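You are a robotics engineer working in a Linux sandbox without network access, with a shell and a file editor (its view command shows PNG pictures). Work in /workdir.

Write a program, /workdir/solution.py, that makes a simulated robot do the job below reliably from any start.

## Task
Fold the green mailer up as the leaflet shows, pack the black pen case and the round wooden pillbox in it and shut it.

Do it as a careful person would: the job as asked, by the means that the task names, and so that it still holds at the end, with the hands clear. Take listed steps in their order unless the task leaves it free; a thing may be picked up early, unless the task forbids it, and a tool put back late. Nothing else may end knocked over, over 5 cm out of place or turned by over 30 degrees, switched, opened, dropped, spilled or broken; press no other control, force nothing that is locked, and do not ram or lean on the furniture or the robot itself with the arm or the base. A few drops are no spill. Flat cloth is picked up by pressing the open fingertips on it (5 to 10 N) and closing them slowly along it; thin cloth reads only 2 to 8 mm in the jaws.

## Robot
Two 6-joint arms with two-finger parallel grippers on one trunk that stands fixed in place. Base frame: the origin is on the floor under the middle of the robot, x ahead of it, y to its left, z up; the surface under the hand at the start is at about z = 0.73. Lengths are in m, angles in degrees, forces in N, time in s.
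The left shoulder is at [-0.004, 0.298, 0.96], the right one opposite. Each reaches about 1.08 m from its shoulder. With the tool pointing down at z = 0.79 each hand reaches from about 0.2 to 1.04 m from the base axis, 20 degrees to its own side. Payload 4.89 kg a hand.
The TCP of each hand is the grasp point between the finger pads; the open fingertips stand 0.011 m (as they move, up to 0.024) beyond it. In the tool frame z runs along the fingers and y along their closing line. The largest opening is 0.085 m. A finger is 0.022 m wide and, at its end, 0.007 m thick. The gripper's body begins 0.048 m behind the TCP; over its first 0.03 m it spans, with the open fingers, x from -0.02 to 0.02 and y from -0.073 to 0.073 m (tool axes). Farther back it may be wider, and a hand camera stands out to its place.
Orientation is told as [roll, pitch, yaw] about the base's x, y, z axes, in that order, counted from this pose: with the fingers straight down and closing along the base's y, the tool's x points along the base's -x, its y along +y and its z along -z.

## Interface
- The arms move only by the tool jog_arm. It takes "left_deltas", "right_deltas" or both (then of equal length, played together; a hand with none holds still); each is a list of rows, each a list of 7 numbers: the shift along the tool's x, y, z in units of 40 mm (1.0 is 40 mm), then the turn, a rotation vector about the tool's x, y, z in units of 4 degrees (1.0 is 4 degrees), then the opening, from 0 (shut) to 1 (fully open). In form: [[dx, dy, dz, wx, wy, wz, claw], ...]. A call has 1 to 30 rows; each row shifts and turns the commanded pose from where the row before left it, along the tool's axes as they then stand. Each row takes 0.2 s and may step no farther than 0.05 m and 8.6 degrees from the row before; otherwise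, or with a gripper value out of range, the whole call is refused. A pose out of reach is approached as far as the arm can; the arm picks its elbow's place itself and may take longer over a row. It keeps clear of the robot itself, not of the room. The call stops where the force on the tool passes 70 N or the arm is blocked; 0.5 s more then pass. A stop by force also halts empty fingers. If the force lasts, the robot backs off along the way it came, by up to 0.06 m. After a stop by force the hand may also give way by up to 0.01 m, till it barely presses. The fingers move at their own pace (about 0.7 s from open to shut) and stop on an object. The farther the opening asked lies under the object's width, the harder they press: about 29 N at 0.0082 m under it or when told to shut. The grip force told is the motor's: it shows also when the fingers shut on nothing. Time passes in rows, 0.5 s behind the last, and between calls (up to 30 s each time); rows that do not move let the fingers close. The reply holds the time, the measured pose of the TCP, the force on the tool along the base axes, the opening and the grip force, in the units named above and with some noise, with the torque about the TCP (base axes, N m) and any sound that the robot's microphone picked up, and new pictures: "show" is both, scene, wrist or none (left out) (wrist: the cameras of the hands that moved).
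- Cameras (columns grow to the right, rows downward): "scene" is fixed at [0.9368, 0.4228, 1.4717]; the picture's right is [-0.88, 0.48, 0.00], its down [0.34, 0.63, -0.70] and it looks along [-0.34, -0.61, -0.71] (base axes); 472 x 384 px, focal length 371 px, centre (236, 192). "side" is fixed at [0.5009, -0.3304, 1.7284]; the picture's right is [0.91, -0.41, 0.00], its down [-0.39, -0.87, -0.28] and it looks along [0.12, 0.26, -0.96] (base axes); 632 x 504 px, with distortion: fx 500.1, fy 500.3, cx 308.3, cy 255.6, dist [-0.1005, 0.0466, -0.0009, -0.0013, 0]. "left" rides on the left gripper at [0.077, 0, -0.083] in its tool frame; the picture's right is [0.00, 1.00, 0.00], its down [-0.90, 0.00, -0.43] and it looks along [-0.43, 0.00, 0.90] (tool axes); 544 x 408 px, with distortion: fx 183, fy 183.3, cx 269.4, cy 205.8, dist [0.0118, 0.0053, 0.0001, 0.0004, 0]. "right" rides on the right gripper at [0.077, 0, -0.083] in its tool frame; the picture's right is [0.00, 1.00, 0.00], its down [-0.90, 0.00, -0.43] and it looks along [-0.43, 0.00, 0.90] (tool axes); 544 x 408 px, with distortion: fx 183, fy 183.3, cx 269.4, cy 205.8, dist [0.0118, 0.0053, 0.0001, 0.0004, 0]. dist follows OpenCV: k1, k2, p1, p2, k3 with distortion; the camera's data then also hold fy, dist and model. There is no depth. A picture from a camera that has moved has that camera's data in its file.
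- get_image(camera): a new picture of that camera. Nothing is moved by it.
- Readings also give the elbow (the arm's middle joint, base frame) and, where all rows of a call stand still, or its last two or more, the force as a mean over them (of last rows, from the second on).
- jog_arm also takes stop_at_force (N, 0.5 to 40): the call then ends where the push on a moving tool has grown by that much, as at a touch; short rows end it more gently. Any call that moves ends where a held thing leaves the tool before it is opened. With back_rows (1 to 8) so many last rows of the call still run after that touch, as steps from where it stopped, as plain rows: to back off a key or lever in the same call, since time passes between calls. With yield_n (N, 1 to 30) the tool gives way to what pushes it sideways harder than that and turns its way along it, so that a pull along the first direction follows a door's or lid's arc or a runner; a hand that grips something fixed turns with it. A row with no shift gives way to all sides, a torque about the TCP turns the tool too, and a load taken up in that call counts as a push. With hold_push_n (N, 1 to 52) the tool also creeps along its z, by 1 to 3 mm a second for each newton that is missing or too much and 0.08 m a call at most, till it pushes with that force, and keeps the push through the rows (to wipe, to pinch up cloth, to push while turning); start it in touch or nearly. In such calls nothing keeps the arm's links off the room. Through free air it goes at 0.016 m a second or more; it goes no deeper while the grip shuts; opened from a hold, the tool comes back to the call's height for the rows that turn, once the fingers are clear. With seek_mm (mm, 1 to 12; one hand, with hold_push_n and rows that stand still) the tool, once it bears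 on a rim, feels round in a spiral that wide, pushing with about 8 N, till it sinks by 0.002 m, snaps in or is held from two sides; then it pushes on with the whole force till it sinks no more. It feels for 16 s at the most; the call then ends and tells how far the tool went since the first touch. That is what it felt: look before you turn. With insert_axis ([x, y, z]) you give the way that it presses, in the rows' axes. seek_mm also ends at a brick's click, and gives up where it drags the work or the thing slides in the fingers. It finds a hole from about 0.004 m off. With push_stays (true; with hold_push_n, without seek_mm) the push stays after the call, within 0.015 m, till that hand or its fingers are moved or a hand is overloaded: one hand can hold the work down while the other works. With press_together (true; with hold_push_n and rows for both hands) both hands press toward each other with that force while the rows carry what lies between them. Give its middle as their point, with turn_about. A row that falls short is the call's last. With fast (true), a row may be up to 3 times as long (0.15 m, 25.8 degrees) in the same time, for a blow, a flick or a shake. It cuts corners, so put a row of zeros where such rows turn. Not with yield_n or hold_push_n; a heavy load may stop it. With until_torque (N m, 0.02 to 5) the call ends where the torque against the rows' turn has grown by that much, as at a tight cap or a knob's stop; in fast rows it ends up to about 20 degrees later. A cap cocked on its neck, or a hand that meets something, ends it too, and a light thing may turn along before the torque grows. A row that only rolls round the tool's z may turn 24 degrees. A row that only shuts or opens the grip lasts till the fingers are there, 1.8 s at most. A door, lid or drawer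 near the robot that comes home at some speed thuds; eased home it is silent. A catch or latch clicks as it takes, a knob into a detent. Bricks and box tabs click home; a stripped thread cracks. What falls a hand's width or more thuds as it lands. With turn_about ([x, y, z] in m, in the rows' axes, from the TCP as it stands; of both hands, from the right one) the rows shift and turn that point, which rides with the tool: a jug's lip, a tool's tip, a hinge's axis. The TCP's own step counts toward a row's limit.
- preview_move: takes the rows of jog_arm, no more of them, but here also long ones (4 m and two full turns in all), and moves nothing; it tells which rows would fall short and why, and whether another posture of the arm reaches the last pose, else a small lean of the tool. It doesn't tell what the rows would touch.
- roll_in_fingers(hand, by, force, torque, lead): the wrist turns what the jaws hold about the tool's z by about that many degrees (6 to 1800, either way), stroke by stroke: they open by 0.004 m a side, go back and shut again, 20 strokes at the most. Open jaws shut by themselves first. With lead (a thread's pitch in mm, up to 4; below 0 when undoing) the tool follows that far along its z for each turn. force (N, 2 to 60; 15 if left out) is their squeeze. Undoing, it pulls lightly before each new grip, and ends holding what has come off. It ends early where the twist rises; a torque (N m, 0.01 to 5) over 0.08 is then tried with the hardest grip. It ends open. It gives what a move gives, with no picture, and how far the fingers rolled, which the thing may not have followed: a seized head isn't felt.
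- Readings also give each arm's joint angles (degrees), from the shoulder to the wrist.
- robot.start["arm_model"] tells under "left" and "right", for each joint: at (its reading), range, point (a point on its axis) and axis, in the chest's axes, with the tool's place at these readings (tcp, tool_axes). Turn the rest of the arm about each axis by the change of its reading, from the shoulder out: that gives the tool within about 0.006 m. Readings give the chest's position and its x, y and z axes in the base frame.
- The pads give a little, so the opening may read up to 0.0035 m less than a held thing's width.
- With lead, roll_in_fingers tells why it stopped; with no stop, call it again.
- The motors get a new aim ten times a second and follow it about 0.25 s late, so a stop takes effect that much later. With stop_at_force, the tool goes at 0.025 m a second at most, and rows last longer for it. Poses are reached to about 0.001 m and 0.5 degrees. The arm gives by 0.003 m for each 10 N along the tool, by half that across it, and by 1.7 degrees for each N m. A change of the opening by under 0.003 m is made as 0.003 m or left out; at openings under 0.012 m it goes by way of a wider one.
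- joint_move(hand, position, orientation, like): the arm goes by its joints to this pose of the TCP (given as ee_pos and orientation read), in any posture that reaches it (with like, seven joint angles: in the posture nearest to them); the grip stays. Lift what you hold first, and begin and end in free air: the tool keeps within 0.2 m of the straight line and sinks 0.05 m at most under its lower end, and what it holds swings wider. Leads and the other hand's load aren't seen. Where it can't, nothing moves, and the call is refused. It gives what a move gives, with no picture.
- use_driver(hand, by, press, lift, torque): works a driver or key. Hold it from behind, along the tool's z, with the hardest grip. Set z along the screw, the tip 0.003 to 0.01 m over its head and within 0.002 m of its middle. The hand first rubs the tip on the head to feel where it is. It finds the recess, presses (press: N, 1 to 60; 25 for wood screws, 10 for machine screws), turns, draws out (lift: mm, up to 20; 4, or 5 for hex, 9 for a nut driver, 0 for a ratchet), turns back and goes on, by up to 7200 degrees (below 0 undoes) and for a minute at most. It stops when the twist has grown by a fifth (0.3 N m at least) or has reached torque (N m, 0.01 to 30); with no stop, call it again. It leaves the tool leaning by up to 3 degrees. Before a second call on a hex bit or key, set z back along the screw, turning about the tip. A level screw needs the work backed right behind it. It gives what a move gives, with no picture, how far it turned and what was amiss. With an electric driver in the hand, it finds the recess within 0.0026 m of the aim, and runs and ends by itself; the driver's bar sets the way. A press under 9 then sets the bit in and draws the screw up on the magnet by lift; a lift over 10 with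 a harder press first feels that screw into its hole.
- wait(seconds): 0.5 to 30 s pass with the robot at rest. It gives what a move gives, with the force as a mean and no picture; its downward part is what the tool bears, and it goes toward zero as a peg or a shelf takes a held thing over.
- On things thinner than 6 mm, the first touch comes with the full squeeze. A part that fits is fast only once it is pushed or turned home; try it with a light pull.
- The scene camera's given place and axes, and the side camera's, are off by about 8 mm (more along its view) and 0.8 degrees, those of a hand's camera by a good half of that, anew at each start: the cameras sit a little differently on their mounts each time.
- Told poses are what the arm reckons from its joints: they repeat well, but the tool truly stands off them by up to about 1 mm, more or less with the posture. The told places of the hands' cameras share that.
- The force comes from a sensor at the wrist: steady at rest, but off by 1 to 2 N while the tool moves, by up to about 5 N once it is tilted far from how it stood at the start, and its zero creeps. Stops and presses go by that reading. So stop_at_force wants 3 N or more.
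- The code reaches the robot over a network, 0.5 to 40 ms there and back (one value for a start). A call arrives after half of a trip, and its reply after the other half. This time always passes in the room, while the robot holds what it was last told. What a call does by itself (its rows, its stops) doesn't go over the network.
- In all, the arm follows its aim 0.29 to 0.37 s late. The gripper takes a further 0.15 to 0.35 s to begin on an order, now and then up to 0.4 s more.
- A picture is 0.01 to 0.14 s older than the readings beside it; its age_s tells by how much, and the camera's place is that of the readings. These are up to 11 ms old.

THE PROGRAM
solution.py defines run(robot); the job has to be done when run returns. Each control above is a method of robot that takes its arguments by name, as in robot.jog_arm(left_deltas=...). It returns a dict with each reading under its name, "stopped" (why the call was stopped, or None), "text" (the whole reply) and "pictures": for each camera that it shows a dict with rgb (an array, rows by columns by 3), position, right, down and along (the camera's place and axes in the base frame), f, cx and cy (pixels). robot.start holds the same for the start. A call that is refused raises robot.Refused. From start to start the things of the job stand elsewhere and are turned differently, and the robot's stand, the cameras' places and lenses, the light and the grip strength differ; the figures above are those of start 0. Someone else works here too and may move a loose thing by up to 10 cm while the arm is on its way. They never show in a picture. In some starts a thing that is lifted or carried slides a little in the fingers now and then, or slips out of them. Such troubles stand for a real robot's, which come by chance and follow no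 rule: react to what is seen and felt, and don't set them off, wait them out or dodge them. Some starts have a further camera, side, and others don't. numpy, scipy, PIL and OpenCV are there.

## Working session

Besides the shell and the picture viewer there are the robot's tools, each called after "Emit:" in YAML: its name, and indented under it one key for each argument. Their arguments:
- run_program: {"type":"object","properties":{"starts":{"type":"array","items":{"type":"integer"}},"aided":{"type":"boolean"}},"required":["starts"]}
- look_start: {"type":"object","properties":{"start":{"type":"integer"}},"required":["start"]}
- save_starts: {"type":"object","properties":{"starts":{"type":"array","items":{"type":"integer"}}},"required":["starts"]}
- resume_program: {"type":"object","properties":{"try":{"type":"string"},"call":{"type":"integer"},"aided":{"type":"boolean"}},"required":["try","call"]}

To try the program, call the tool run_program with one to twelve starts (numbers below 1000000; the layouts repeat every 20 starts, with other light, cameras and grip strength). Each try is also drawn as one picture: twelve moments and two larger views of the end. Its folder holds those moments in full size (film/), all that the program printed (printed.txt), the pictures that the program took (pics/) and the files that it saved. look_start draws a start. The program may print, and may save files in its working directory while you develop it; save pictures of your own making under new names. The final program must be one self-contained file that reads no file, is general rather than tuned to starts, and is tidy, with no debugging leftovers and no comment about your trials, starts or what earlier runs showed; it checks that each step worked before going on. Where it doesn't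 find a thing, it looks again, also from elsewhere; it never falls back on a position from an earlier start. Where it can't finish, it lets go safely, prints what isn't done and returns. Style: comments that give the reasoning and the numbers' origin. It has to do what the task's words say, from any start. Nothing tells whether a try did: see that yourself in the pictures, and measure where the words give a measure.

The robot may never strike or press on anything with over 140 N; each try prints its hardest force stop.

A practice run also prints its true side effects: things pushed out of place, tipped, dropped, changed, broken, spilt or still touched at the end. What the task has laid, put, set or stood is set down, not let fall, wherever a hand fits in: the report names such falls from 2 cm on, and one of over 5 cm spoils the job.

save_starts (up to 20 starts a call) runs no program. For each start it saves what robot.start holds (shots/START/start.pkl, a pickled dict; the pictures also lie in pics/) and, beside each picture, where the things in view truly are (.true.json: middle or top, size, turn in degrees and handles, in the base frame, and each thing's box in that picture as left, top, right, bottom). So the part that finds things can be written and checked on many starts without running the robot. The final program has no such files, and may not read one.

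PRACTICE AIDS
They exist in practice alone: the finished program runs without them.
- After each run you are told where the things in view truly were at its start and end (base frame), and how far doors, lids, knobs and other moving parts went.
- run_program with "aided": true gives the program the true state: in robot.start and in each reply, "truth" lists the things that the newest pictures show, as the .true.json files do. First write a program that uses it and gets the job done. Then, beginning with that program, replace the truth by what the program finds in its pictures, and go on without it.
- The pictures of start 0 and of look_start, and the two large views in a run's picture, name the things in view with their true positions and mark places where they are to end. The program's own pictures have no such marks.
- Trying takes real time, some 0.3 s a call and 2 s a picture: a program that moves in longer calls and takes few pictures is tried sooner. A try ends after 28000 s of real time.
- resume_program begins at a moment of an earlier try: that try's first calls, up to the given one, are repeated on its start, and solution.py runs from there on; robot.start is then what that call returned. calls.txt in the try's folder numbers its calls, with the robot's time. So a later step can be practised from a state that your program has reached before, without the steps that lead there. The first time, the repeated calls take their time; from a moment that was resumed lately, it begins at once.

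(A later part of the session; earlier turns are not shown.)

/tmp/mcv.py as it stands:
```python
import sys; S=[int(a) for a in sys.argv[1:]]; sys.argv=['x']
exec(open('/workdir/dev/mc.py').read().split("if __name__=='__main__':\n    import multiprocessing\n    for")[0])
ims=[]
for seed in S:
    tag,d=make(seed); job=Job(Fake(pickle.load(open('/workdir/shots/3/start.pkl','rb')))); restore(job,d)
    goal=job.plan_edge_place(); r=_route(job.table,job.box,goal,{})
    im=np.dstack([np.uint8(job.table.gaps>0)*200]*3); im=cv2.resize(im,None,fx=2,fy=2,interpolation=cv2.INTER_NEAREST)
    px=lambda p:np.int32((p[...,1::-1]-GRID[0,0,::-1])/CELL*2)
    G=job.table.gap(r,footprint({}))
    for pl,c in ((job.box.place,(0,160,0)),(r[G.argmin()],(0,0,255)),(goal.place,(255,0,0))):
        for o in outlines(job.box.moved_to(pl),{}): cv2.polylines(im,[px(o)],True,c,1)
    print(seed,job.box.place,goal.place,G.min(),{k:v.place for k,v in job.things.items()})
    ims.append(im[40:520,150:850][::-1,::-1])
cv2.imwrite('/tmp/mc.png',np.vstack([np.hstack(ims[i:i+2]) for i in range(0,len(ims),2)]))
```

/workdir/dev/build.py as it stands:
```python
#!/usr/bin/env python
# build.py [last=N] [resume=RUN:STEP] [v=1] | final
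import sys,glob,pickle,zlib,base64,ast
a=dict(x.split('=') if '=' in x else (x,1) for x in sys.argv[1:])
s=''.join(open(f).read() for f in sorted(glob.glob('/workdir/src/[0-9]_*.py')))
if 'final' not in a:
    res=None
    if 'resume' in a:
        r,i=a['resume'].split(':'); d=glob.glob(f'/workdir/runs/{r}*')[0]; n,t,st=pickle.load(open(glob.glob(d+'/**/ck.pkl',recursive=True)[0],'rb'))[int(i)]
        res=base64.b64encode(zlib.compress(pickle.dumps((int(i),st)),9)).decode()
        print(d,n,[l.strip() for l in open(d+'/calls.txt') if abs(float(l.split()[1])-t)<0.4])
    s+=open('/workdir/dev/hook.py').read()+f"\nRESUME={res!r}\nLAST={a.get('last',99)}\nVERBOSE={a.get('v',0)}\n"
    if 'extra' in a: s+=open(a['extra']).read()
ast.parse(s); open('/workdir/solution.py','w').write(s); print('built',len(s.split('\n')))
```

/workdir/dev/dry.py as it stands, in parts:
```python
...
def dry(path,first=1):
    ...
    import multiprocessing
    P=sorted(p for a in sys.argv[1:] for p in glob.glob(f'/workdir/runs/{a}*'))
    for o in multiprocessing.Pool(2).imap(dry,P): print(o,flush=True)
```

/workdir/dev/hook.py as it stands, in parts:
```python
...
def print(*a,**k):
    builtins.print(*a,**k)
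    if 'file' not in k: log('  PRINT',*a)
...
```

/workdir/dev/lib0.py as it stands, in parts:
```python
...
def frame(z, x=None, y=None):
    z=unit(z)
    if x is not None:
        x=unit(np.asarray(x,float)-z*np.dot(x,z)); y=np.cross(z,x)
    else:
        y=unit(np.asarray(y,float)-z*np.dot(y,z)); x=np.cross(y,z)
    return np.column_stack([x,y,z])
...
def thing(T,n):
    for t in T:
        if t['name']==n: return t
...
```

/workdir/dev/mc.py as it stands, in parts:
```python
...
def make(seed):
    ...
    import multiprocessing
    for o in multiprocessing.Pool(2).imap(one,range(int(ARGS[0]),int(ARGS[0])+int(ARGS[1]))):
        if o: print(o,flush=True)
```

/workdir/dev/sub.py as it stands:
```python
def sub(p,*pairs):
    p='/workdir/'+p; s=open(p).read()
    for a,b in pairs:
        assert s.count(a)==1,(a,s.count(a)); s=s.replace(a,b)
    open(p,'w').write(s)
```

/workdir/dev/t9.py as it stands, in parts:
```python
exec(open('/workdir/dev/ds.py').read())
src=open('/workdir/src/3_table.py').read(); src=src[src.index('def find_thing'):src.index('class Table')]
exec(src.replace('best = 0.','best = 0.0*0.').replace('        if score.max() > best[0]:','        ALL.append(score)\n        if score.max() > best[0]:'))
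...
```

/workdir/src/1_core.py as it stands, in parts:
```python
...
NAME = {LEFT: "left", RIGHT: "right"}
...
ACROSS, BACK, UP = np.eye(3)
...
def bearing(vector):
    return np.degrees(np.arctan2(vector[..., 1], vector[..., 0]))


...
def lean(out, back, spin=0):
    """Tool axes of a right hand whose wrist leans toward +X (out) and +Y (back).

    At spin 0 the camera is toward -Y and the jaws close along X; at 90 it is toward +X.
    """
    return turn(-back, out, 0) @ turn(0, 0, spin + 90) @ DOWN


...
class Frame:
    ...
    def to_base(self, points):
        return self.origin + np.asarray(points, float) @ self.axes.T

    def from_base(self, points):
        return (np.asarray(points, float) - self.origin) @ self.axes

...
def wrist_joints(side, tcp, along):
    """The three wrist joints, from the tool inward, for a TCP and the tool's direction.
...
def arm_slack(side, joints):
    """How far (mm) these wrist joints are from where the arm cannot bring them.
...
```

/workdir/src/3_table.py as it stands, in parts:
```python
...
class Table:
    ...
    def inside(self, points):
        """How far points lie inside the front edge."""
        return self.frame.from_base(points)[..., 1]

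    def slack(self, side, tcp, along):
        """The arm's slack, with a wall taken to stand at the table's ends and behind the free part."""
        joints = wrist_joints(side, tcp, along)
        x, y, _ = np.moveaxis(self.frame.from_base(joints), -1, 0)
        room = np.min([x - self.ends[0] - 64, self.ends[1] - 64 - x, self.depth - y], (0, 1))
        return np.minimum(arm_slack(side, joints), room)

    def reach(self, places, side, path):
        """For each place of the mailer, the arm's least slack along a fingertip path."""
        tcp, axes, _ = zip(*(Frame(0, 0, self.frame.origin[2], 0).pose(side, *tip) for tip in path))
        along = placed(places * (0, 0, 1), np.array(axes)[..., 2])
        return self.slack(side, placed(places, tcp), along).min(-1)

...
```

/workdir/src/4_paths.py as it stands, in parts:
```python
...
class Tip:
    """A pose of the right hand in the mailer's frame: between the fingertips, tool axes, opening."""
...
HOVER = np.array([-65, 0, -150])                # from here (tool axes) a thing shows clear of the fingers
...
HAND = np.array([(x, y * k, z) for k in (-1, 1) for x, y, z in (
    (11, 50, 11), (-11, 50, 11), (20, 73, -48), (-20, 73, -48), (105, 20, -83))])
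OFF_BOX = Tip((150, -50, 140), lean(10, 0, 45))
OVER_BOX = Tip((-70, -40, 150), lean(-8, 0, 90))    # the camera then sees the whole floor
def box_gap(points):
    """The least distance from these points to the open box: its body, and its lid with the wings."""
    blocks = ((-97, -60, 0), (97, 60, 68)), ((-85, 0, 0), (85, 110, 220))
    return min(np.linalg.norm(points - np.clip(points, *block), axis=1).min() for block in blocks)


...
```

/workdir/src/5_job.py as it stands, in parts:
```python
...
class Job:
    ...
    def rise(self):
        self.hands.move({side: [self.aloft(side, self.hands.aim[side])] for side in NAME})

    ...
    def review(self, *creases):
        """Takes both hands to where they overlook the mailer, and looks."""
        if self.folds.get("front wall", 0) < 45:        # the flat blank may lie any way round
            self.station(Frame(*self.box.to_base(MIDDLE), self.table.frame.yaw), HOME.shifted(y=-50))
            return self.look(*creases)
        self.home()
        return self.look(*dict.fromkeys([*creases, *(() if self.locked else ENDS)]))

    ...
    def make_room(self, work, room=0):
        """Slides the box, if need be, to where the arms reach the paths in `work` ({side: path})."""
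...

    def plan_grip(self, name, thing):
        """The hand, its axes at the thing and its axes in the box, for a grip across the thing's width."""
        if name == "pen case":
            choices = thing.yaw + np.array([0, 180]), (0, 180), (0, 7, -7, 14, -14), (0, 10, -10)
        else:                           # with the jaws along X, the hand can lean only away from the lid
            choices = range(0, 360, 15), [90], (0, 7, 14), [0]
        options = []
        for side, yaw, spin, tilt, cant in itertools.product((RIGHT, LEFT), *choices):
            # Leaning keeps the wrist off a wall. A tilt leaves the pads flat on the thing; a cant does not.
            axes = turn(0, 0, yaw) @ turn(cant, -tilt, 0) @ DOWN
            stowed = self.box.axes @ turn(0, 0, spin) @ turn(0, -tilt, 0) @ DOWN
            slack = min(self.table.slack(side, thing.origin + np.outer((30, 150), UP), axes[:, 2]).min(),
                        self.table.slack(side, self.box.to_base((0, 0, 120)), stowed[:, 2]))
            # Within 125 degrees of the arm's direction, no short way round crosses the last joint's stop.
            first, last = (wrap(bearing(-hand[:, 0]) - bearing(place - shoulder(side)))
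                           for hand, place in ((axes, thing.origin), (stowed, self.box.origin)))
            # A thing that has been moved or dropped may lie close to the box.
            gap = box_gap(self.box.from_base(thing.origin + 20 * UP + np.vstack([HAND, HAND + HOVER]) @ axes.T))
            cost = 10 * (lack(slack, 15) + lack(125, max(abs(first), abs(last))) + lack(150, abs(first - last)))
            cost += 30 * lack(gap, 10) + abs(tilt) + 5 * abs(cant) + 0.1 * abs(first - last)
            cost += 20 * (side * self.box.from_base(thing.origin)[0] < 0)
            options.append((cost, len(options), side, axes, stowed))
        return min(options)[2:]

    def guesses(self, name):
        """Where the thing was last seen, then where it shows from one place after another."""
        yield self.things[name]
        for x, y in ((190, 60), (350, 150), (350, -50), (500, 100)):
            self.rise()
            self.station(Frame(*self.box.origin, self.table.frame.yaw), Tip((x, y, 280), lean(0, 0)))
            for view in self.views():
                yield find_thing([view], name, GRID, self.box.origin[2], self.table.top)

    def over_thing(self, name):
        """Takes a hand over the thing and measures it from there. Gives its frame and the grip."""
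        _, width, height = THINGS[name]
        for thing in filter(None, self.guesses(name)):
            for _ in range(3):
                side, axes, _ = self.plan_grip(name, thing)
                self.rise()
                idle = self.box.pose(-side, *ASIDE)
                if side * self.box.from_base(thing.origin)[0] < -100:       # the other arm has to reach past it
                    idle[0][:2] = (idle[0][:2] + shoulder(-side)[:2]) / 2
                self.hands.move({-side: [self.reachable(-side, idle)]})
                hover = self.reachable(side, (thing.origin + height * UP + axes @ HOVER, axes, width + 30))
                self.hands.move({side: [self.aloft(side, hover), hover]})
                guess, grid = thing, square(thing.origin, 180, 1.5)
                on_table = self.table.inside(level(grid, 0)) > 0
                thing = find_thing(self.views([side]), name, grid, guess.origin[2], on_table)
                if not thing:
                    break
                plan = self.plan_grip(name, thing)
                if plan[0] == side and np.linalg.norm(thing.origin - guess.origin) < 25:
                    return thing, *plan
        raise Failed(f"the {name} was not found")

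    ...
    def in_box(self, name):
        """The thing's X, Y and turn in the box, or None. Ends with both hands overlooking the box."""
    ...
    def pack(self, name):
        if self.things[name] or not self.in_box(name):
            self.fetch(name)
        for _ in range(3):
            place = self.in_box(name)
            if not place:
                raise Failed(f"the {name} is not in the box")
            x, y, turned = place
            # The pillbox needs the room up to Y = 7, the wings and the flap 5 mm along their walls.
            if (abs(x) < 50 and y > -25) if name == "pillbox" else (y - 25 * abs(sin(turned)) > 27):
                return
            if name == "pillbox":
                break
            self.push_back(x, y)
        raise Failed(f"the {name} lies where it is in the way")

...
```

```bash
sleep 330; pgrep -f mc.py; cat /tmp/mc_out.txt
```

```text
79:138 edge 386 wall 837 t=509
  10: lstraight:-5@[520, 500]
88:127 edge 495 wall 583 t=413
  9: wall:-19@[559, 509]
139:138 edge 386 wall 837 t=510
  10: lstraight:0@[520, 500]
154:125 edge 500 wall 632 t=413
  9: wall:-8@[559, 509]
179:138 edge 386 wall 837 t=505
  9: rik:-214@[520, 500] rstraight:-10@[520, 500]
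199:138 edge 386 wall 837 t=511
  10: lstraight:-0@[520, 500]
208:127 edge 495 wall 583 t=411
  9: wall:-25@[559, 509]
219:138 edge 386 wall 837 t=507
  9: rstraight:-5@[520, 500]
234:125 edge 500 wall 632 t=412
  9: wall:-25@[559, 509]
```

```bash
cd /workdir && sed -n '509p;559p' src/5_job.py; python /tmp/mcv.py 88 154 208 234 79 139 179 219 | cut -c1-170; grep -n "def hand_pts" -A22 dev/geo.py
```

```text
        move(at(thing.origin, axes, 25, width + 30))
            self.fetch(name)
88 [ 657.  -14. -107.] [583. -12. -90.] 16.0 {'pen case': array([ 711., -503.,   86.]), 'pillbox': array([ 619., -324.,    0.])}
154 [656. -24. -70.] [588. -24. -90.] 12.0 {'pen case': array([ 738., -544.,  168.]), 'pillbox': array([ 737., -349.,    0.])}
208 [636. -10. -87.] [583.  28. -90.] 30.362799 {'pen case': array([ 727., -504.,   15.]), 'pillbox': array([ 549., -277.,    0.])}
234 [638. -13. -96.] [588. -14. -90.] 14.3876 {'pen case': array([ 647., -573.,   20.]), 'pillbox': array([ 732., -258.,    0.])}
79 [691. 261. -44.] [666. 230. -45.] 36.787598 {'pen case': array([907., -65.,  15.]), 'pillbox': array([991., 103.,   0.])}
139 [710. 275. -44.] [658. 237. -45.] 14.3876 {'pen case': array([888., -21., 172.]), 'pillbox': array([990., 111.,   0.])}
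179 [671. 295. -45.] [637. 259. -45.] 28.775198 {'pen case': array([986.,   8.,  68.]), 'pillbox': array([972., 129.,   0.])}
219 [699. 280. -33.] [658. 237. -45.] 16.8 {'pen case': array([915., -67.,  49.]), 'pillbox': array([942., 104.,   0.])}
49:def hand_pts(w):
50-    w=round(w)
51-    if w in _c: return _c[w]
52-    pts=[];lab=[]
53-    for n,poly,(x0,x1) in hand_parts(w):
54-        poly=np.array(poly,float)
55-        for a,b in zip(poly,np.roll(poly,-1,0)):
56-            for u in np.linspace(0,1,int(np.linalg.norm(b-a)/5)+2)[:-1]:
57-                for x in np.linspace(x0,x1,int((x1-x0)/8)+2):
58-                    q=a+(b-a)*u
59-                    if n=='body' and math.hypot(x,q[0])>44: continue
60-                    pts.append((x,*q)); lab.append(n)
61-    _c[w]=np.array(pts),np.array(lab); return _c[w]
62-def polydist(Q,poly):
63-    poly=np.array(poly,float); d=np.full(len(Q),1e9); cr=[]
64-    for a,b in zip(poly,np.roll(poly,-1,0)):
65-        e=b-a; u=np.clip((Q[:,:2]-a)@e/(e@e),0,1); d=np.minimum(d,np.linalg.norm(Q[:,:2]-a-u[:,None]*e,axis=1))
66-        cr.append(e[0]*(Q[:,1]-a[1])-e[1]*(Q[:,0]-a[0]))
67-    cr=np.array(cr); ins=(cr>=0).all(0)|(cr<=0).all(0)
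68-    return np.hypot(np.where(ins,0,d),Q[:,2])-1.5
69-def clear(A,p,R,w,edge=-1e9,lim=12):
70-    """p = TCP (mm). returns {(part,panel):clearance}"""
71-    pts,lab=hand_pts(w); W=p+pts@R.T; o={}
```

```bash
cd /workdir && python - <<'E'
exec(open('/workdir/dev/sub.py').read())
sub('src/3_table.py',('''    def slack(self, side, tcp, along):
''','''    def from_ends(self, points):
        """How far points lie from the nearer end."""
        x = self.frame.from_base(points)[..., 0]
        return np.minimum(x - self.ends[0], self.ends[1] - x)

    def slack(self, side, tcp, along):
'''),('''        x, y, _ = np.moveaxis(self.frame.from_base(joints), -1, 0)
        room = np.min([x - self.ends[0] - 64, self.ends[1] - 64 - x, self.depth - y], (0, 1))
''','''        room = np.minimum(self.from_ends(joints) - 64, self.depth - self.inside(joints)).min(0)
'''))
sub('src/5_job.py',('''            # A thing that has been moved or dropped may lie close to the box.
            gap = box_gap(self.box.from_base(thing.origin + 20 * UP + np.vstack([HAND, HAND + HOVER]) @ axes.T))
''','''            # The thing may lie close to a wall, or to the box if it has been moved or dropped.
            corners = thing.origin + 20 * UP + np.vstack([HAND, HAND + HOVER]) @ axes.T
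            gap = min(box_gap(self.box.from_base(corners)), self.table.from_ends(corners).min() - 10)
'''),
('''    def guesses(self, name):
''','''    def bring_near(self, thing):
        """Slides the box, if need be, to where one arm reaches both it and the thing."""
        at_thing = {side: arm_slack(side, wrist_joints(side, thing.origin + 150 * UP, -UP)) for side in NAME}
        at_box = {side: self.table.reach(self.box.place, side, INTO_BOX) for side in NAME}
        if not any(at_box[side] > 10 and at_thing[side] > min(10, at_thing[-side]) for side in NAME):
            self.make_room({max(NAME, key=at_thing.get): INTO_BOX}, 60)

    def guesses(self, name):
'''),
('''        if self.things[name] or not self.in_box(name):
''','''        if self.things[name]:
            self.bring_near(self.things[name])
        if self.things[name] or not self.in_box(name):
'''))
sub('src/4_paths.py',('''OFF_BOX = Tip(''','''INTO_BOX = [Tip((0, -45, 94), lean(0, 0)), Tip((0, 0, 89), lean(0, 0))]
OFF_BOX = Tip('''))
E
cat >> dev/mc.py <<'E'
E
python - <<'E'
import re
s=open('/workdir/dev/mc.py').read()
s=s.replace("range(int(ARGS[0]),int(ARGS[0])+int(ARGS[1]))","([int(a) for a in ARGS[0].split(',')] if ',' in ARGS[0] else range(int(ARGS[0]),int(ARGS[0])+int(ARGS[1])))")
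open('/workdir/dev/mc.py','w').write(s)
E
python dev/mc.py 39,79,139,179,199,219,88,154,208,234 0 v | grep -v '^  [1-8]:'
```

```text
39:138 edge 386 wall 837 t=520
  9: (262, 100, -15) 
79:138 edge 386 wall 837 t=520
  9: (262, 100, -15) 
  10: lstraight:-5@[528, 508]
139:138 edge 386 wall 837 t=522
  9: (267, 100, -15) 
  10: lstraight:0@[528, 508]
179:138 edge 386 wall 837 t=505
  9: rik:-214@[528, 508] rstraight:-10@[528, 508]
199:138 edge 386 wall 837 t=520
  9: (257, 100, -15) 
  10: lstraight:-0@[528, 508]
219:138 edge 386 wall 837 t=520
  9: (267, 100, -15) 
88:127 edge 495 wall 583 t=416
  9: wall:-19@[569, 517] rq6:4@[528, 508] rik:-873@[571, 84]
154:125 edge 500 wall 632 t=413
  9: wall:-8@[569, 517]
208:127 edge 495 wall 583 t=411
  9: wall:-25@[569, 517]
234:125 edge 500 wall 632 t=412
  9: wall:-25@[569, 517]
```

```bash
cd /workdir && cat > /tmp/mcd.py <<'E'
import sys; S=[int(a) for a in sys.argv[1:]]; sys.argv=['x']
exec(open('/workdir/dev/mc.py').read().split("if __name__=='__main__':\n    import multiprocessing\n    for")[0])
_pg=Job.plan_grip; seen=set()
def pg(job,name,thing):
    side,axes,stowed=_pg(job,name,thing)
    if (name,thing.yaw,thing.origin[0]) not in seen:
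        seen.add((name,thing.yaw,thing.origin[0])); T=job.table
        print('  ',name,thing.place,'inbox',job.box.from_base(thing.origin)[:2],'side',side,'cam',round(bearing(axes[:,0])),'z',100*axes[:,2],'stow cam',round(bearing(stowed[:,0])),'z',100*stowed[:,2],
          'slack thing',[round(float(T.slack(s,thing.origin+30*UP,-UP))) for s in NAME],round(float(T.slack(side,thing.origin+30*UP,axes[:,2]))),'box',[round(float(T.reach(job.box.place,s,INTO_BOX))) for s in NAME],round(float(T.slack(side,job.box.to_base((0,0,120)),stowed[:,2]))),'ends',round(T.from_ends(thing.origin)))
    return side,axes,stowed
Job.plan_grip=pg
for s in S: print(s); dry(make(s))
E
python /tmp/mcd.py 79 179 88 154 208 234
```

```text
79
   pen case [907. -65.  15.] inbox [423.  62.] side 1 cam -165 z [ 12.   3. -99.] stow cam -60 z [ -6.  11. -99.] slack thing [-53, 5] 35 box [297, 12] 21 ends 150
   pillbox [991. 103.   0.] inbox [319. 219.] side -1 cam 165 z [ 23.  -6. -97.] stow cam -150 z [ 21.  12. -97.] slack thing [-61, -146] -4 box [297, 12] 284 ends 209
179
   pen case [986.   8.  68.] inbox [460. 152.] side 1 cam -111 z [ 25.  16. -96.] stow cam -60 z [-12.  21. -97.] slack thing [-91, -97] -29 box [265, -24] -2 ends 146
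   pillbox [972. 129.   0.] inbox [348. 200.] side -1 cam 165 z [ 23.  -6. -97.] stow cam -150 z [ 21.  12. -97.] slack thing [-34, -142] 23 box [265, -24] 250 ends 241
88
   pen case [ 711. -503.   86.] inbox [490. 129.] side 1 cam 86 z [ -2. -24. -97.] stow cam -90 z [  0.  24. -97.] slack thing [-207, -71] -24 box [236, 251] 287 ends 81
   pillbox [ 619. -324.    0.] inbox [312.  37.] side 1 cam 150 z [   0.    0. -100.] stow cam 180 z [   0.    0. -100.] slack thing [-8, 76] 76 box [236, 251] 249 ends 260
154
   pen case [ 738. -544.  168.] inbox [520. 151.] side 1 cam 169 z [ 20. -22. -96.] stow cam -90 z [  0.  24. -97.] slack thing [-257, -57] -13 box [225, 255] 290 ends 88
   pillbox [ 737. -349.    0.] inbox [325. 150.] side 1 cam 150 z [   0.    0. -100.] stow cam 180 z [   0.    0. -100.] slack thing [-102, 102] 102 box [225, 255] 253 ends 283
208
   pen case [ 727. -504.   15.] inbox [531. 145.] side 1 cam -166 z [-19. -23. -96.] stow cam -90 z [ -0. -24. -97.] slack thing [-218, -72] -30 box [260, 226] 183 ends 81
   pillbox [ 549. -277.    0.] inbox [305. -34.] side 1 cam 150 z [   0.    0. -100.] stow cam 180 z [   0.    0. -100.] slack thing [73, 114] 114 box [260, 226] 224 ends 307
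234
   pen case [ 647. -573.   20.] inbox [559.  60.] side 1 cam -161 z [-17. -24. -96.] stow cam -90 z [ -0. -24. -97.] slack thing [-231, -72] -29 box [231, 249] 208 ends 60
   pillbox [ 732. -258.    0.] inbox [244. 144.] side 1 cam 150 z [   0.    0. -100.] stow cam 180 z [   0.    0. -100.] slack thing [-31, 179] 179 box [231, 249] 247 ends 374
```

```bash
cd /workdir && python - <<'E'
exec(open('/workdir/dev/sub.py').read())
s=open('src/5_job.py').read()
a=s.index('    def bring_near(self'); b=s.index('    def guesses(self')
sub('src/5_job.py',(s[a:b],''),
('''            slack = min(self.table.slack(side, thing.origin + np.outer((30, 150), UP), axes[:, 2]).min(),
                        self.table.slack(side, self.box.to_base((0, 0, 120)), stowed[:, 2]))
''','''            slack = self.table.slack(side, thing.origin + np.outer((30, 150), UP), axes[:, 2]).min()
'''),
('''            cost += 20 * (side * self.box.from_base(thing.origin)[0] < 0)
''','''            cost += 20 * (side * self.box.from_base(thing.origin)[0] < 0) + 80 * self.box_too_far(side, stowed)
'''),
('''    def plan_grip(self, name, thing):
''','''    def box_too_far(self, side, axes):
        return self.table.slack(side, self.box.to_base((0, 0, 120)), axes[:, 2]) < 15

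    def plan_grip(self, name, thing):
'''),
('''        if self.things[name]:
            self.bring_near(self.things[name])
''',''),
('''                side, axes, _ = self.plan_grip(name, thing)
                self.rise()
''','''                side, axes, stowed = self.plan_grip(name, thing)
                self.rise()
                if self.box_too_far(side, stowed):
                    self.review()
                    self.make_room({side: INTO_BOX}, 60)
                    side, axes, _ = self.plan_grip(name, thing)
'''))
E
python dev/mc.py 39,79,139,179,199,219 0 v | grep -v '^  [1-8]:'; sed -n 455,505p src/5_job.py
```

```text
39:138 edge 386 wall 837 t=520
  9: (262, 100, -15) 
79:138 edge 386 wall 837 t=520
  9: (262, 100, -15) 
  10: lstraight:-5@[527, 507]
139:138 edge 386 wall 837 t=510
  10: lstraight:0@[527, 507]
179:138 edge 386 wall 837 t=519
  9: (267, 100, -15) rik:-214@[527, 507] rstraight:-3@[527, 507]
199:138 edge 386 wall 837 t=511
  10: lstraight:-0@[527, 507]
219:138 edge 386 wall 837 t=520
  9: (267, 100, -15) 
        """Where the thing was last seen, then where it shows from one place after another."""
        yield self.things[name]
        for x, y in ((190, 60), (350, 150), (350, -50), (500, 100)):
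            self.rise()
            self.station(Frame(*self.box.origin, self.table.frame.yaw), Tip((x, y, 280), lean(0, 0)))
            for view in self.views():
                yield find_thing([view], name, GRID, self.box.origin[2], self.table.top)

    def over_thing(self, name):
        """Takes a hand over the thing and measures it from there. Gives its frame and the grip."""
        _, width, height = THINGS[name]
        for thing in filter(None, self.guesses(name)):
            for _ in range(3):
                side, axes, stowed = self.plan_grip(name, thing)
                self.rise()
                if self.box_too_far(side, stowed):
                    self.review()
                    self.make_room({side: INTO_BOX}, 60)
                    side, axes, _ = self.plan_grip(name, thing)
                idle = self.box.pose(-side, *ASIDE)
                if side * self.box.from_base(thing.origin)[0] < -100:       # the other arm has to reach past it
                    idle[0][:2] = (idle[0][:2] + shoulder(-side)[:2]) / 2
                self.hands.move({-side: [self.reachable(-side, idle)]})
                hover = self.reachable(side, (thing.origin + height * UP + axes @ HOVER, axes, width + 30))
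                self.hands.move({side: [self.aloft(side, hover), hover]})
                guess, grid = thing, square(thing.origin, 180, 1.5)
                on_table = self.table.inside(level(grid, 0)) > 0
                thing = find_thing(self.views([side]), name, grid, guess.origin[2], on_table)
                if not thing:
                    break
                plan = self.plan_grip(name, thing)
                if plan[0] == side and np.linalg.norm(thing.origin - guess.origin) < 25:
                    return thing, *plan
        raise Failed(f"the {name} was not found")

    def fetch(self, name):
        """Takes the thing from the table and sets it down in the box."""
        width = THINGS[name][1]
        thing, side, axes, stowed = self.over_thing(name)
        self.things[name] = thing

        def at(origin, axes, up, opening=width - SQUEEZE):
            """Holds the thing `up` above the table, with the fingertips 6 mm over its underside."""
            return origin + (up + 6) * UP - tip_length(width) * axes[:, 2], axes, opening

        def boxed(x, y, up, opening=width - SQUEEZE):
            return at(self.box.to_base((x, y, 0)), stowed, up, opening)

        def move(*poses, **options):
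            return self.hands.move({side: poses}, **options)
```

```bash
cd /workdir && sed -i "s#glob.glob(f'/workdir/runs/{a}\*'))#glob.glob(a+'*' if '/' in a else f'/workdir/runs/{a}*'))#" dev/dry.py && python dev/dry.py dev/ck/ | awk '/edge/{printf "\n%s",$0;next}{gsub(/@\[[0-9, ]*\]/,"");printf " |%s",$0}' | sed 's/  */ /g' | cut -c1-260; python dev/build.py final; awk 'length>120' solution.py | wc -l
```

```text
046_start120 edge 446 wall 583 t=439 | 1: (73, 88, 0) roles 1,1 | 2: (43, 100, 15) | 5: (-2, 130, 30) 
049_start117 edge 446 wall 587 t=410 | 1: (18, 88, 0) roles 1,1 | 2: pil:5
049_start119 edge 296 wall 582 t=468 | 1: (-58, 88, 0) roles 1,1 lelbow:4 | 2: (-73, 130, 0) | 3: (-58, 145, -15) | 5: (-58, 145, 0) 
049_start122 edge 495 wall 581 t=416 | 1: (-40, 88, 0) roles 1,1 
049_start124 edge 446 wall 639 t=439 | 1: (157, 88, 0) roles 1,1 | 2: (97, 100, 15) | 5: (52, 100, 15) 
050_start126 edge 395 wall 582 t=412 | 1: (14, 88, 0) roles 1,1 
050_start128 edge 447 wall 586 t=412 | 1: (-36, 88, 0) roles 1,1 
052_start123 edge 547 wall 632 t=413 | 1: (-6, 88, 0) roles 1,1 
052_start127 edge 495 wall 583 t=442 | 1: (61, 88, 0) roles 1,1 | 2: (31, 100, 15) | 5: (1, 130, 30) 
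052_start129 edge 546 wall 585 t=452 | 1: (46, 88, 0) roles 1,1 | 2: (31, 100, 15) | 5: (1, 130, 30) | 6: (1, 130, 15) 
052_start130 edge 447 wall 684 t=429 | 1: (145, 88, 0) roles 1,1 
052_start131 edge 447 wall 689 t=413 | 1: (60, 88, 0) roles 1,1 
052_start132 edge 546 wall 582 t=413 | 1: (-9, 88, 0) roles 1,1 | 5: pen:12
053_start121 edge 447 wall 684 t=418 | 1: (63, 88, 0) roles 1,1 
053_start125 edge 500 wall 632 t=413 | 1: (63, 88, 0) roles 1,1 | 2: pil:6
053_start133 edge 449 wall 587 t=437 | 1: (48, 88, 0) roles 1,1 | 2: (33, 100, 15) | 5: (3, 130, 30) 
053_start134 edge 445 wall 637 t=418 | 1: (7, 88, 0) roles 1,1 
053_start135 edge 495 wall 589 t=416 | 1: (-49, 88, 0) roles 1,1 
053_start136 edge 447 wall 586 t=411 | 1: (14, 88, 0) roles 1,1 
053_start138 edge 386 wall 837 t=524 | 1: (317, 88, 0) roles 1,-1 | 2: (317, 130, -45) | 3: (317, 130, -15) | 4: (212, 100, -15) | 6: (212, 130, -45) | 7: (212, 130, -15) 
built 1573
0
```

Emit:
run_program:
  starts: [200,212,217,218,205]

```text
start 200: the program ran to its end; ended at 700 s after 380 calls; force stops 0; side effects: none; picture: runs/055_start200/film.png
truly, at the start (base frame, m): green mailer middle [0.566, -0.071, 0.731], turned -107.0 degrees; black pen case middle [0.668, -0.344, 0.739], turned -121.0 degrees; green mailer inside top [0.57, -0.072, 0.733], turned -107.0 degrees; round wooden pillbox middle [0.546, -0.381, 0.74], turned -49.0 degrees; green mailer left outer wall middle [0.603, 0.05, 0.731], turned to -0.0 degrees (shut 90.0, open 0.0); green mailer left front ear middle [0.516, 0.065, 0.731], turned to -0.0 degrees (shut 90.0, open 0.0); green mailer left wall top middle [0.613, 0.084, 0.731], turned to 0.0 degrees (shut 90.0, open 0.0); green mailer left inner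 wall middle [0.623, 0.118, 0.731], turned to 0.0 degrees (shut 90.0, open 0.0); green mailer right inner wall middle [0.509, -0.259, 0.731], turned to 0.0 degrees (shut 90.0, open 0.0); green mailer front wall middle [0.481, -0.045, 0.731], turned to 0.0 degrees (shut 90.0, open 0.0); green mailer left back ear middle [0.683, 0.014, 0.731], turned to 0.0 degrees (shut 90.0, open 0.0); green mailer right wall top middle [0.519, -0.225, 0.731], turned to 0.0 degrees (shut 90.0, open 0.0); green mailer back wall middle [0.651, -0.097, 0.731], turned to -0.0 degrees (shut 90.0, open 0.0); green mailer right outer wall middle [0.529, -0.191, 0.731], turned to -0.0 degrees (shut 90.0, open 0.0); green mailer right back ear middle [0.616, -0.206, 0.731], turned to 0.0 degrees (shut 90.0, open 0.0); green mailer left lid wing middle [0.766, -0.021, 0.731], turned to 0.0 degrees (shut 90.0, open 0.0)
truly, at the end (base frame, m): green mailer middle [0.575, -0.005, 0.731], turned -61.0 degrees; black pen case middle [0.606, 0.016, 0.742], turned -61.0 degrees; green mailer inside top [0.579, -0.003, 0.733], turned -61.0 degrees; round wooden pillbox middle [0.559, -0.012, 0.743], turned -21.0 degrees; green mailer left wall top middle [0.532, 0.074, 0.797], turned to 90.0 degrees (shut 90.0, open 0.0); green mailer right wall top middle [0.619, -0.084, 0.796], turned to 93.6 degrees (shut 90.0, open 0.0); green mailer right back ear middle [0.646, -0.069, 0.762], turned to 89.5 degrees (shut 90.0, open 0.0); green mailer left back ear middle [0.559, 0.089, 0.762], turned to 89.5 degrees (shut 90.0, open 0.0); green mailer right lid wing middle [0.616, -0.076, 0.77], turned to 89.1 degrees (shut 90.0, open 0.0); green mailer left lid wing middle [0.536, 0.068, 0.77], turned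 to 89.1 degrees (shut 90.0, open 0.0); green mailer left outer wall middle [0.53, 0.077, 0.764], turned to 89.6 degrees (shut 90.0, open 0.0); green mailer right outer wall middle [0.621, -0.087, 0.764], turned to 89.6 degrees (shut 90.0, open 0.0); green mailer left inner wall middle [0.533, 0.071, 0.765], turned to 89.4 degrees (shut 90.0, open 0.0); green mailer right inner wall middle [0.617, -0.08, 0.764], turned to 85.8 degrees (shut 90.0, open 0.0); green mailer left front ear middle [0.504, 0.059, 0.763], turned to 89.5 degrees (shut 90.0, open 0.0); green mailer right front ear middle [0.591, -0.099, 0.763], turned to 89.5 degrees (shut 90.0, open 0.0)
truly, parts that move: green mailer left outer wall turns from 90 (shut) to 0 (open) degrees: -0 at the start, -0.5 to 90.5 on the way, 89.6 at the end; green mailer left front ear turns from 90 (shut) to 0 (open) degrees: -0 at the start, -23.1 to 165.5 on the way, 89.5 at the end; green mailer left wall top turns from 90 (shut) to 0 (open) degrees: 0 at the start, -0.2 to 90.6 on the way, 90 at the end; green mailer left inner wall turns from 90 (shut) to 0 (open) degrees: 0 at the start, 0 to 123.1 on the way, 89.4 at the end; green mailer right inner wall turns from 90 (shut) to 0 (open) degrees: 0 at the start, 0 to 111.6 on the way, 85.8 at the end; green mailer front wall turns from 90 (shut) to 0 (open) degrees: 0 at the start, 0 to 146.4 on the way, 89.2 at the end; green mailer left back ear turns from 90 (shut) to 0 (open) degrees: 0 at the start, -18.9 to 161.8 on the way, 89.5 at the end; green mailer right wall top turns from 90 (shut) to 0 (open) degrees: 0 at the start, 0 to 99.1 on the way, 93.6 at the end
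Trying again: the pen case is not between the fingers.
The mailer is folded, packed and shut.

start 212: the program ran to its end; ended at 587 s after 311 calls; force stops 0; side effects: none; picture: runs/055_start212/film.png
truly, at the start (base frame, m): green mailer middle [0.686, 0.01, 0.731], turned -73.0 degrees; black pen case middle [0.626, -0.337, 0.739], turned 101.0 degrees; green mailer inside top [0.69, 0.011, 0.733], turned -73.0 degrees; round wooden pillbox middle [0.77, -0.306, 0.74], turned 10.0 degrees; green mailer left inner wall middle [0.627, 0.198, 0.731], turned to 0.0 degrees (shut 90.0, open 0.0); green mailer left wall top middle [0.637, 0.164, 0.731], turned to 0.0 degrees (shut 90.0, open 0.0); green mailer left back ear middle [0.735, 0.146, 0.731], turned to 0.0 degrees (shut 90.0, open 0.0); green mailer left outer wall middle [0.648, 0.13, 0.731], turned to -0.0 degrees (shut 90.0, open 0.0); green mailer right inner wall middle [0.745, -0.178, 0.731], turned to 0.0 degrees (shut 90.0, open 0.0); green mailer right front ear middle [0.637, -0.126, 0.731], turned to -0.0 degrees (shut 90.0, open 0.0); green mailer right wall top middle [0.734, -0.144, 0.731], turned to 0.0 degrees (shut 90.0, open 0.0); green mailer left lid wing middle [0.822, 0.164, 0.731], turned to 0.0 degrees (shut 90.0, open 0.0); knurled brass nut middle [0.69, 0.395, 0.745], turned -90.0 degrees; green mailer left front ear middle [0.568, 0.093, 0.731], turned to -0.0 degrees (shut 90.0, open 0.0); steel bush middle [0.745, 0.395, 0.744], turned -90.0 degrees; green mailer right outer wall middle [0.724, -0.11, 0.731], turned to -0.0 degrees (shut 90.0, open 0.0)
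truly, at the end (base frame, m): green mailer middle [0.636, 0.01, 0.731], turned -87.0 degrees; black pen case middle [0.672, 0.013, 0.742], turned 93.0 degrees; green mailer inside top [0.64, 0.011, 0.733], turned -87.0 degrees; round wooden pillbox middle [0.62, 0.012, 0.743], turned 40.0 degrees; green mailer right wall top middle [0.64, -0.08, 0.796], turned to 93.0 degrees (shut 90.0, open 0.0); green mailer left wall top middle [0.632, 0.1, 0.797], turned to 89.3 degrees (shut 90.0, open 0.0); green mailer right back ear middle [0.671, -0.078, 0.762], turned to 89.5 degrees (shut 90.0, open 0.0); green mailer right lid wing middle [0.641, -0.072, 0.77], turned to 89.1 degrees (shut 90.0, open 0.0); green mailer left back ear middle [0.662, 0.102, 0.762], turned to 89.5 degrees (shut 90.0, open 0.0); green mailer right outer wall middle [0.64, -0.083, 0.764], turned to 89.6 degrees (shut 90.0, open 0.0); green mailer left lid wing middle [0.633, 0.093, 0.77], turned to 89.5 degrees (shut 90.0, open 0.0); green mailer left outer wall middle [0.631, 0.104, 0.764], turned to 89.6 degrees (shut 90.0, open 0.0); green mailer right inner wall middle [0.64, -0.076, 0.764], turned to 86.3 degrees (shut 90.0, open 0.0); green mailer left inner wall middle [0.632, 0.097, 0.765], turned to 90.0 degrees (shut 90.0, open 0.0); green mailer right front ear middle [0.608, -0.081, 0.763], turned to 89.5 degrees (shut 90.0, open 0.0); green mailer left front ear middle [0.6, 0.099, 0.763], turned to 89.5 degrees (shut 90.0, open 0.0)
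truly, parts that move: green mailer left inner wall turns from 90 (shut) to 0 (open) degrees: 0 at the start, 0 to 123.2 on the way, 90 at the end; green mailer left wall top turns from 90 (shut) to 0 (open) degrees: 0 at the start, -0.2 to 90 on the way, 89.3 at the end; green mailer left back ear turns from 90 (shut) to 0 (open) degrees: 0 at the start, -19.3 to 160.9 on the way, 89.5 at the end; green mailer left outer wall turns from 90 (shut) to 0 (open) degrees: -0 at the start, -0.2 to 90.5 on the way, 89.6 at the end; green mailer right inner wall turns from 90 (shut) to 0 (open) degrees: 0 at the start, 0 to 114 on the way, 86.3 at the end; green mailer right front ear turns from 90 (shut) to 0 (open) degrees: -0 at the start, -20.8 to 167.3 on the way, 89.5 at the end; green mailer right wall top turns from 90 (shut) to 0 (open) degrees: 0 at the start, 0 to 98.2 on the way, 93 at the end; green mailer left lid wing turns from 90 (shut) to 0 (open) degrees: 0 at the start, 0 to 160.7 on the way, 89.5 at the end
The mailer is folded, packed and shut.

start 217: the program ran to its end; ended at 612 s after 311 calls; force stops 0; side effects: none; picture: runs/055_start217/film.png
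truly, at the start (base frame, m): green mailer middle [0.522, -0.023, 0.731], turned -88.0 degrees; black pen case middle [0.785, -0.281, 0.739], turned 151.0 degrees; green mailer inside top [0.526, -0.023, 0.733], turned -88.0 degrees; round wooden pillbox middle [0.658, -0.239, 0.74], turned 148.0 degrees; green mailer right inner wall middle [0.527, -0.22, 0.731], turned to 0.0 degrees (shut 90.0, open 0.0); green mailer left outer wall middle [0.518, 0.103, 0.731], turned to -0.0 degrees (shut 90.0, open 0.0); green mailer left back ear middle [0.606, 0.095, 0.731], turned to 0.0 degrees (shut 90.0, open 0.0); green mailer right wall top middle [0.526, -0.184, 0.731], turned to 0.0 degrees (shut 90.0, open 0.0); green mailer left wall top middle [0.517, 0.139, 0.731], turned to 0.0 degrees (shut 90.0, open 0.0); green mailer left inner wall middle [0.517, 0.174, 0.731], turned to 0.0 degrees (shut 90.0, open 0.0); green mailer back wall middle [0.611, -0.02, 0.731], turned to -0.0 degrees (shut 90.0, open 0.0); green mailer left front ear middle [0.431, 0.09, 0.731], turned to -0.0 degrees (shut 90.0, open 0.0); green mailer left lid wing middle [0.696, 0.088, 0.731], turned to 0.0 degrees (shut 90.0, open 0.0); green mailer right outer wall middle [0.525, -0.149, 0.731], turned to -0.0 degrees (shut 90.0, open 0.0); green mailer front wall middle [0.433, -0.025, 0.731], turned to -0.0 degrees (shut 90.0, open 0.0); green mailer right front ear middle [0.437, -0.14, 0.731], turned to -0.0 degrees (shut 90.0, open 0.0)
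truly, at the end (base frame, m): green mailer middle [0.545, -0.023, 0.731], turned -89.0 degrees; black pen case middle [0.582, -0.022, 0.742], turned -89.0 degrees; green mailer inside top [0.549, -0.023, 0.733], turned -89.0 degrees; round wooden pillbox middle [0.53, -0.021, 0.743], turned 164.0 degrees; green mailer right wall top middle [0.547, -0.113, 0.796], turned to 93.2 degrees (shut 90.0, open 0.0); green mailer left wall top middle [0.544, 0.067, 0.796], turned to 93.2 degrees (shut 90.0, open 0.0); green mailer right back ear middle [0.577, -0.113, 0.762], turned to 89.5 degrees (shut 90.0, open 0.0); green mailer left back ear middle [0.575, 0.067, 0.762], turned to 89.5 degrees (shut 90.0, open 0.0); green mailer right lid wing middle [0.548, -0.106, 0.77], turned to 89.1 degrees (shut 90.0, open 0.0); green mailer left lid wing middle [0.545, 0.059, 0.77], turned to 89.1 degrees (shut 90.0, open 0.0); green mailer right outer wall middle [0.547, -0.117, 0.764], turned to 89.6 degrees (shut 90.0, open 0.0); green mailer left outer wall middle [0.544, 0.07, 0.764], turned to 89.6 degrees (shut 90.0, open 0.0); green mailer right inner wall middle [0.547, -0.11, 0.764], turned to 86.2 degrees (shut 90.0, open 0.0); green mailer left inner wall middle [0.544, 0.063, 0.764], turned to 86.2 degrees (shut 90.0, open 0.0); green mailer left front ear middle [0.512, 0.066, 0.763], turned to 89.5 degrees (shut 90.0, open 0.0); green mailer right front ear middle [0.515, -0.114, 0.763], turned to 89.5 degrees (shut 90.0, open 0.0)
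truly, parts that move: green mailer right inner wall turns from 90 (shut) to 0 (open) degrees: 0 at the start, 0 to 109.8 on the way, 86.2 at the end; green mailer left outer wall turns from 90 (shut) to 0 (open) degrees: -0 at the start, -0.7 to 90.5 on the way, 89.6 at the end; green mailer left back ear turns from 90 (shut) to 0 (open) degrees: 0 at the start, -20.7 to 160.6 on the way, 89.5 at the end; green mailer right wall top turns from 90 (shut) to 0 (open) degrees: 0 at the start, 0 to 99.3 on the way, 93.2 at the end; green mailer left wall top turns from 90 (shut) to 0 (open) degrees: 0 at the start, -0.3 to 94.5 on the way, 93.2 at the end; green mailer left inner wall turns from 90 (shut) to 0 (open) degrees: 0 at the start, 0 to 122.7 on the way, 86.2 at the end; green mailer back wall turns from 90 (shut) to 0 (open) degrees: -0 at the start, -0 to 145.2 on the way, 91.1 at the end; green mailer left front ear turns from 90 (shut) to 0 (open) degrees: -0 at the start, -19.6 to 166.3 on the way, 89.5 at the end
The mailer is folded, packed and shut.

start 218: the program ran to its end; ended at 795 s after 425 calls; force stops 0; side effects: none; picture: runs/055_start218/film.png
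truly, at the start (base frame, m): green mailer middle [0.74, 0.266, 0.731], turned 84.0 degrees; black pen case middle [0.912, -0.005, 0.739], turned 162.0 degrees; green mailer inside top [0.736, 0.266, 0.733], turned 84.0 degrees; round wooden pillbox middle [0.97, 0.078, 0.74], turned -74.0 degrees; green mailer right back ear middle [0.665, 0.389, 0.731], turned to 0.0 degrees (shut 90.0, open 0.0); green mailer right lid wing middle [0.575, 0.39, 0.731], turned to 0.0 degrees (shut 90.0, open 0.0); green mailer back wall middle [0.651, 0.275, 0.731], turned to -0.0 degrees (shut 90.0, open 0.0); green mailer right outer wall middle [0.753, 0.391, 0.731], turned to -0.0 degrees (shut 90.0, open 0.0); green mailer right wall top middle [0.757, 0.427, 0.731], turned to 0.0 degrees (shut 90.0, open 0.0); green mailer lid middle [0.564, 0.284, 0.731], turned to -0.0 degrees (shut 90.0, open 0.0); green mailer right inner wall middle [0.76, 0.462, 0.731], turned to 0.0 degrees (shut 90.0, open 0.0); green mailer tuck flap middle [0.481, 0.293, 0.731], turned to -0.0 degrees (shut 90.0, open 0.0); green mailer right front ear middle [0.839, 0.371, 0.731], turned to -0.0 degrees (shut 90.0, open 0.0); green mailer front wall middle [0.828, 0.257, 0.731], turned to 0.0 degrees (shut 90.0, open 0.0); green mailer left back ear middle [0.641, 0.161, 0.731], turned to 0.0 degrees (shut 90.0, open 0.0); green mailer left lid wing middle [0.553, 0.179, 0.731], turned to 0.0 degrees (shut 90.0, open 0.0)
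truly, at the end (base frame, m): green mailer middle [0.625, 0.329, 0.731], turned -60.0 degrees; black pen case middle [0.658, 0.345, 0.742], turned 120.0 degrees; green mailer inside top [0.629, 0.331, 0.733], turned -60.0 degrees; round wooden pillbox middle [0.615, 0.324, 0.743], turned -24.0 degrees; green mailer right wall top middle [0.67, 0.25, 0.796], turned to 91.9 degrees (shut 90.0, open 0.0); green mailer left wall top middle [0.58, 0.407, 0.796], turned to 93.5 degrees (shut 90.0, open 0.0); green mailer right lid wing middle [0.667, 0.258, 0.77], turned to 89.6 degrees (shut 90.0, open 0.0); green mailer right outer wall middle [0.672, 0.248, 0.764], turned to 89.6 degrees (shut 90.0, open 0.0); green mailer right front ear middle [0.643, 0.235, 0.763], turned to 89.5 degrees (shut 90.0, open 0.0); green mailer right inner wall middle [0.668, 0.254, 0.764], turned to 87.4 degrees (shut 90.0, open 0.0); green mailer left back ear middle [0.607, 0.422, 0.762], turned to 89.5 degrees (shut 90.0, open 0.0); green mailer left lid wing middle [0.585, 0.401, 0.77], turned to 89.1 degrees (shut 90.0, open 0.0); green mailer left outer wall middle [0.578, 0.41, 0.764], turned to 89.6 degrees (shut 90.0, open 0.0); green mailer right back ear middle [0.697, 0.266, 0.762], turned to 89.5 degrees (shut 90.0, open 0.0); green mailer left inner wall middle [0.582, 0.403, 0.764], turned to 85.9 degrees (shut 90.0, open 0.0); green mailer left front ear middle [0.553, 0.391, 0.763], turned to 89.5 degrees (shut 90.0, open 0.0)
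truly, parts that move: green mailer right back ear turns from 90 (shut) to 0 (open) degrees: 0 at the start, -22.4 to 159.5 on the way, 89.5 at the end; green mailer right lid wing turns from 90 (shut) to 0 (open) degrees: 0 at the start, 0 to 160.5 on the way, 89.6 at the end; green mailer back wall turns from 90 (shut) to 0 (open) degrees: -0 at the start, -0 to 145.8 on the way, 91.2 at the end; green mailer right outer wall turns from 90 (shut) to 0 (open) degrees: -0 at the start, -0 to 90.4 on the way, 89.6 at the end; green mailer right wall top turns from 90 (shut) to 0 (open) degrees: 0 at the start, -0.3 to 99.4 on the way, 91.9 at the end; green mailer lid turns from 90 (shut) to 0 (open) degrees: -0 at the start, -39.4 to 91.3 on the way, 91.2 at the end; green mailer right inner wall turns from 90 (shut) to 0 (open) degrees: 0 at the start, 0 to 113.2 on the way, 87.4 at the end; green mailer tuck flap turns from 90 (shut) to 0 (open) degrees: -0 at the start, -0 to 117.1 on the way, 88.4 at the end
The mailer is folded, packed and shut.

start 205: the program ran to its end; ended at 611 s after 311 calls; force stops 0; side effects: none; picture: runs/055_start205/film.png
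truly, at the start (base frame, m): green mailer middle [0.612, -0.078, 0.731], turned -101.0 degrees; black pen case middle [0.65, -0.495, 0.739], turned -54.0 degrees; green mailer inside top [0.616, -0.079, 0.733], turned -101.0 degrees; round wooden pillbox middle [0.71, -0.34, 0.74], turned -108.0 degrees; green mailer left wall top middle [0.644, 0.081, 0.731], turned to 0.0 degrees (shut 90.0, open 0.0); green mailer left inner wall middle [0.651, 0.115, 0.731], turned to 0.0 degrees (shut 90.0, open 0.0); green mailer left outer wall middle [0.637, 0.046, 0.731], turned to -0.0 degrees (shut 90.0, open 0.0); green mailer left front ear middle [0.549, 0.052, 0.731], turned to -0.0 degrees (shut 90.0, open 0.0); green mailer left back ear middle [0.721, 0.018, 0.731], turned to 0.0 degrees (shut 90.0, open 0.0); green mailer front wall middle [0.525, -0.061, 0.731], turned to 0.0 degrees (shut 90.0, open 0.0); green mailer back wall middle [0.7, -0.095, 0.731], turned to -0.0 degrees (shut 90.0, open 0.0); green mailer right inner wall middle [0.574, -0.271, 0.731], turned to 0.0 degrees (shut 90.0, open 0.0); green mailer left lid wing middle [0.806, -0.008, 0.731], turned to 0.0 degrees (shut 90.0, open 0.0); knurled brass nut middle [0.64, 0.345, 0.745], turned -90.0 degrees; green mailer right wall top middle [0.581, -0.237, 0.731], turned to 0.0 degrees (shut 90.0, open 0.0); green mailer right front ear middle [0.504, -0.174, 0.731], turned to -0.0 degrees (shut 90.0, open 0.0)
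truly, at the end (base frame, m): green mailer middle [0.586, -0.074, 0.731], turned -92.0 degrees; black pen case middle [0.623, -0.076, 0.742], turned -92.0 degrees; green mailer inside top [0.59, -0.074, 0.733], turned -92.0 degrees; round wooden pillbox middle [0.57, -0.073, 0.743], turned -75.0 degrees; green mailer left wall top middle [0.589, 0.017, 0.796], turned to 92.8 degrees (shut 90.0, open 0.0); green mailer right wall top middle [0.583, -0.164, 0.796], turned to 93.8 degrees (shut 90.0, open 0.0); green mailer left back ear middle [0.62, 0.015, 0.762], turned to 89.5 degrees (shut 90.0, open 0.0); green mailer right back ear middle [0.614, -0.165, 0.762], turned to 89.5 degrees (shut 90.0, open 0.0); green mailer left lid wing middle [0.59, 0.009, 0.77], turned to 89.1 degrees (shut 90.0, open 0.0); green mailer right lid wing middle [0.585, -0.156, 0.77], turned to 89.1 degrees (shut 90.0, open 0.0); green mailer left outer wall middle [0.59, 0.02, 0.764], turned to 89.6 degrees (shut 90.0, open 0.0); green mailer right outer wall middle [0.583, -0.167, 0.764], turned to 89.6 degrees (shut 90.0, open 0.0); green mailer left inner wall middle [0.589, 0.013, 0.764], turned to 86.5 degrees (shut 90.0, open 0.0); green mailer right inner wall middle [0.584, -0.16, 0.764], turned to 85.5 degrees (shut 90.0, open 0.0); green mailer left front ear middle [0.558, 0.017, 0.763], turned to 89.6 degrees (shut 90.0, open 0.0); green mailer right front ear middle [0.552, -0.163, 0.763], turned to 89.5 degrees (shut 90.0, open 0.0)
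truly, parts that move: green mailer left wall top turns from 90 (shut) to 0 (open) degrees: 0 at the start, -0.3 to 94.2 on the way, 92.8 at the end; green mailer left inner wall turns from 90 (shut) to 0 (open) degrees: 0 at the start, 0 to 122.9 on the way, 86.5 at the end; green mailer left outer wall turns from 90 (shut) to 0 (open) degrees: -0 at the start, -1 to 90.6 on the way, 89.6 at the end; green mailer left front ear turns from 90 (shut) to 0 (open) degrees: -0 at the start, -17.1 to 167.3 on the way, 89.6 at the end; green mailer left back ear turns from 90 (shut) to 0 (open) degrees: 0 at the start, -20.6 to 161.3 on the way, 89.5 at the end; green mailer front wall turns from 90 (shut) to 0 (open) degrees: 0 at the start, 0 to 144.1 on the way, 89.2 at the end; green mailer back wall turns from 90 (shut) to 0 (open) degrees: -0 at the start, -0 to 145.1 on the way, 91.2 at the end; green mailer right inner wall turns from 90 (shut) to 0 (open) degrees: 0 at the start, 0 to 110.7 on the way, 85.5 at the end
The mailer is folded, packed and shut.
```

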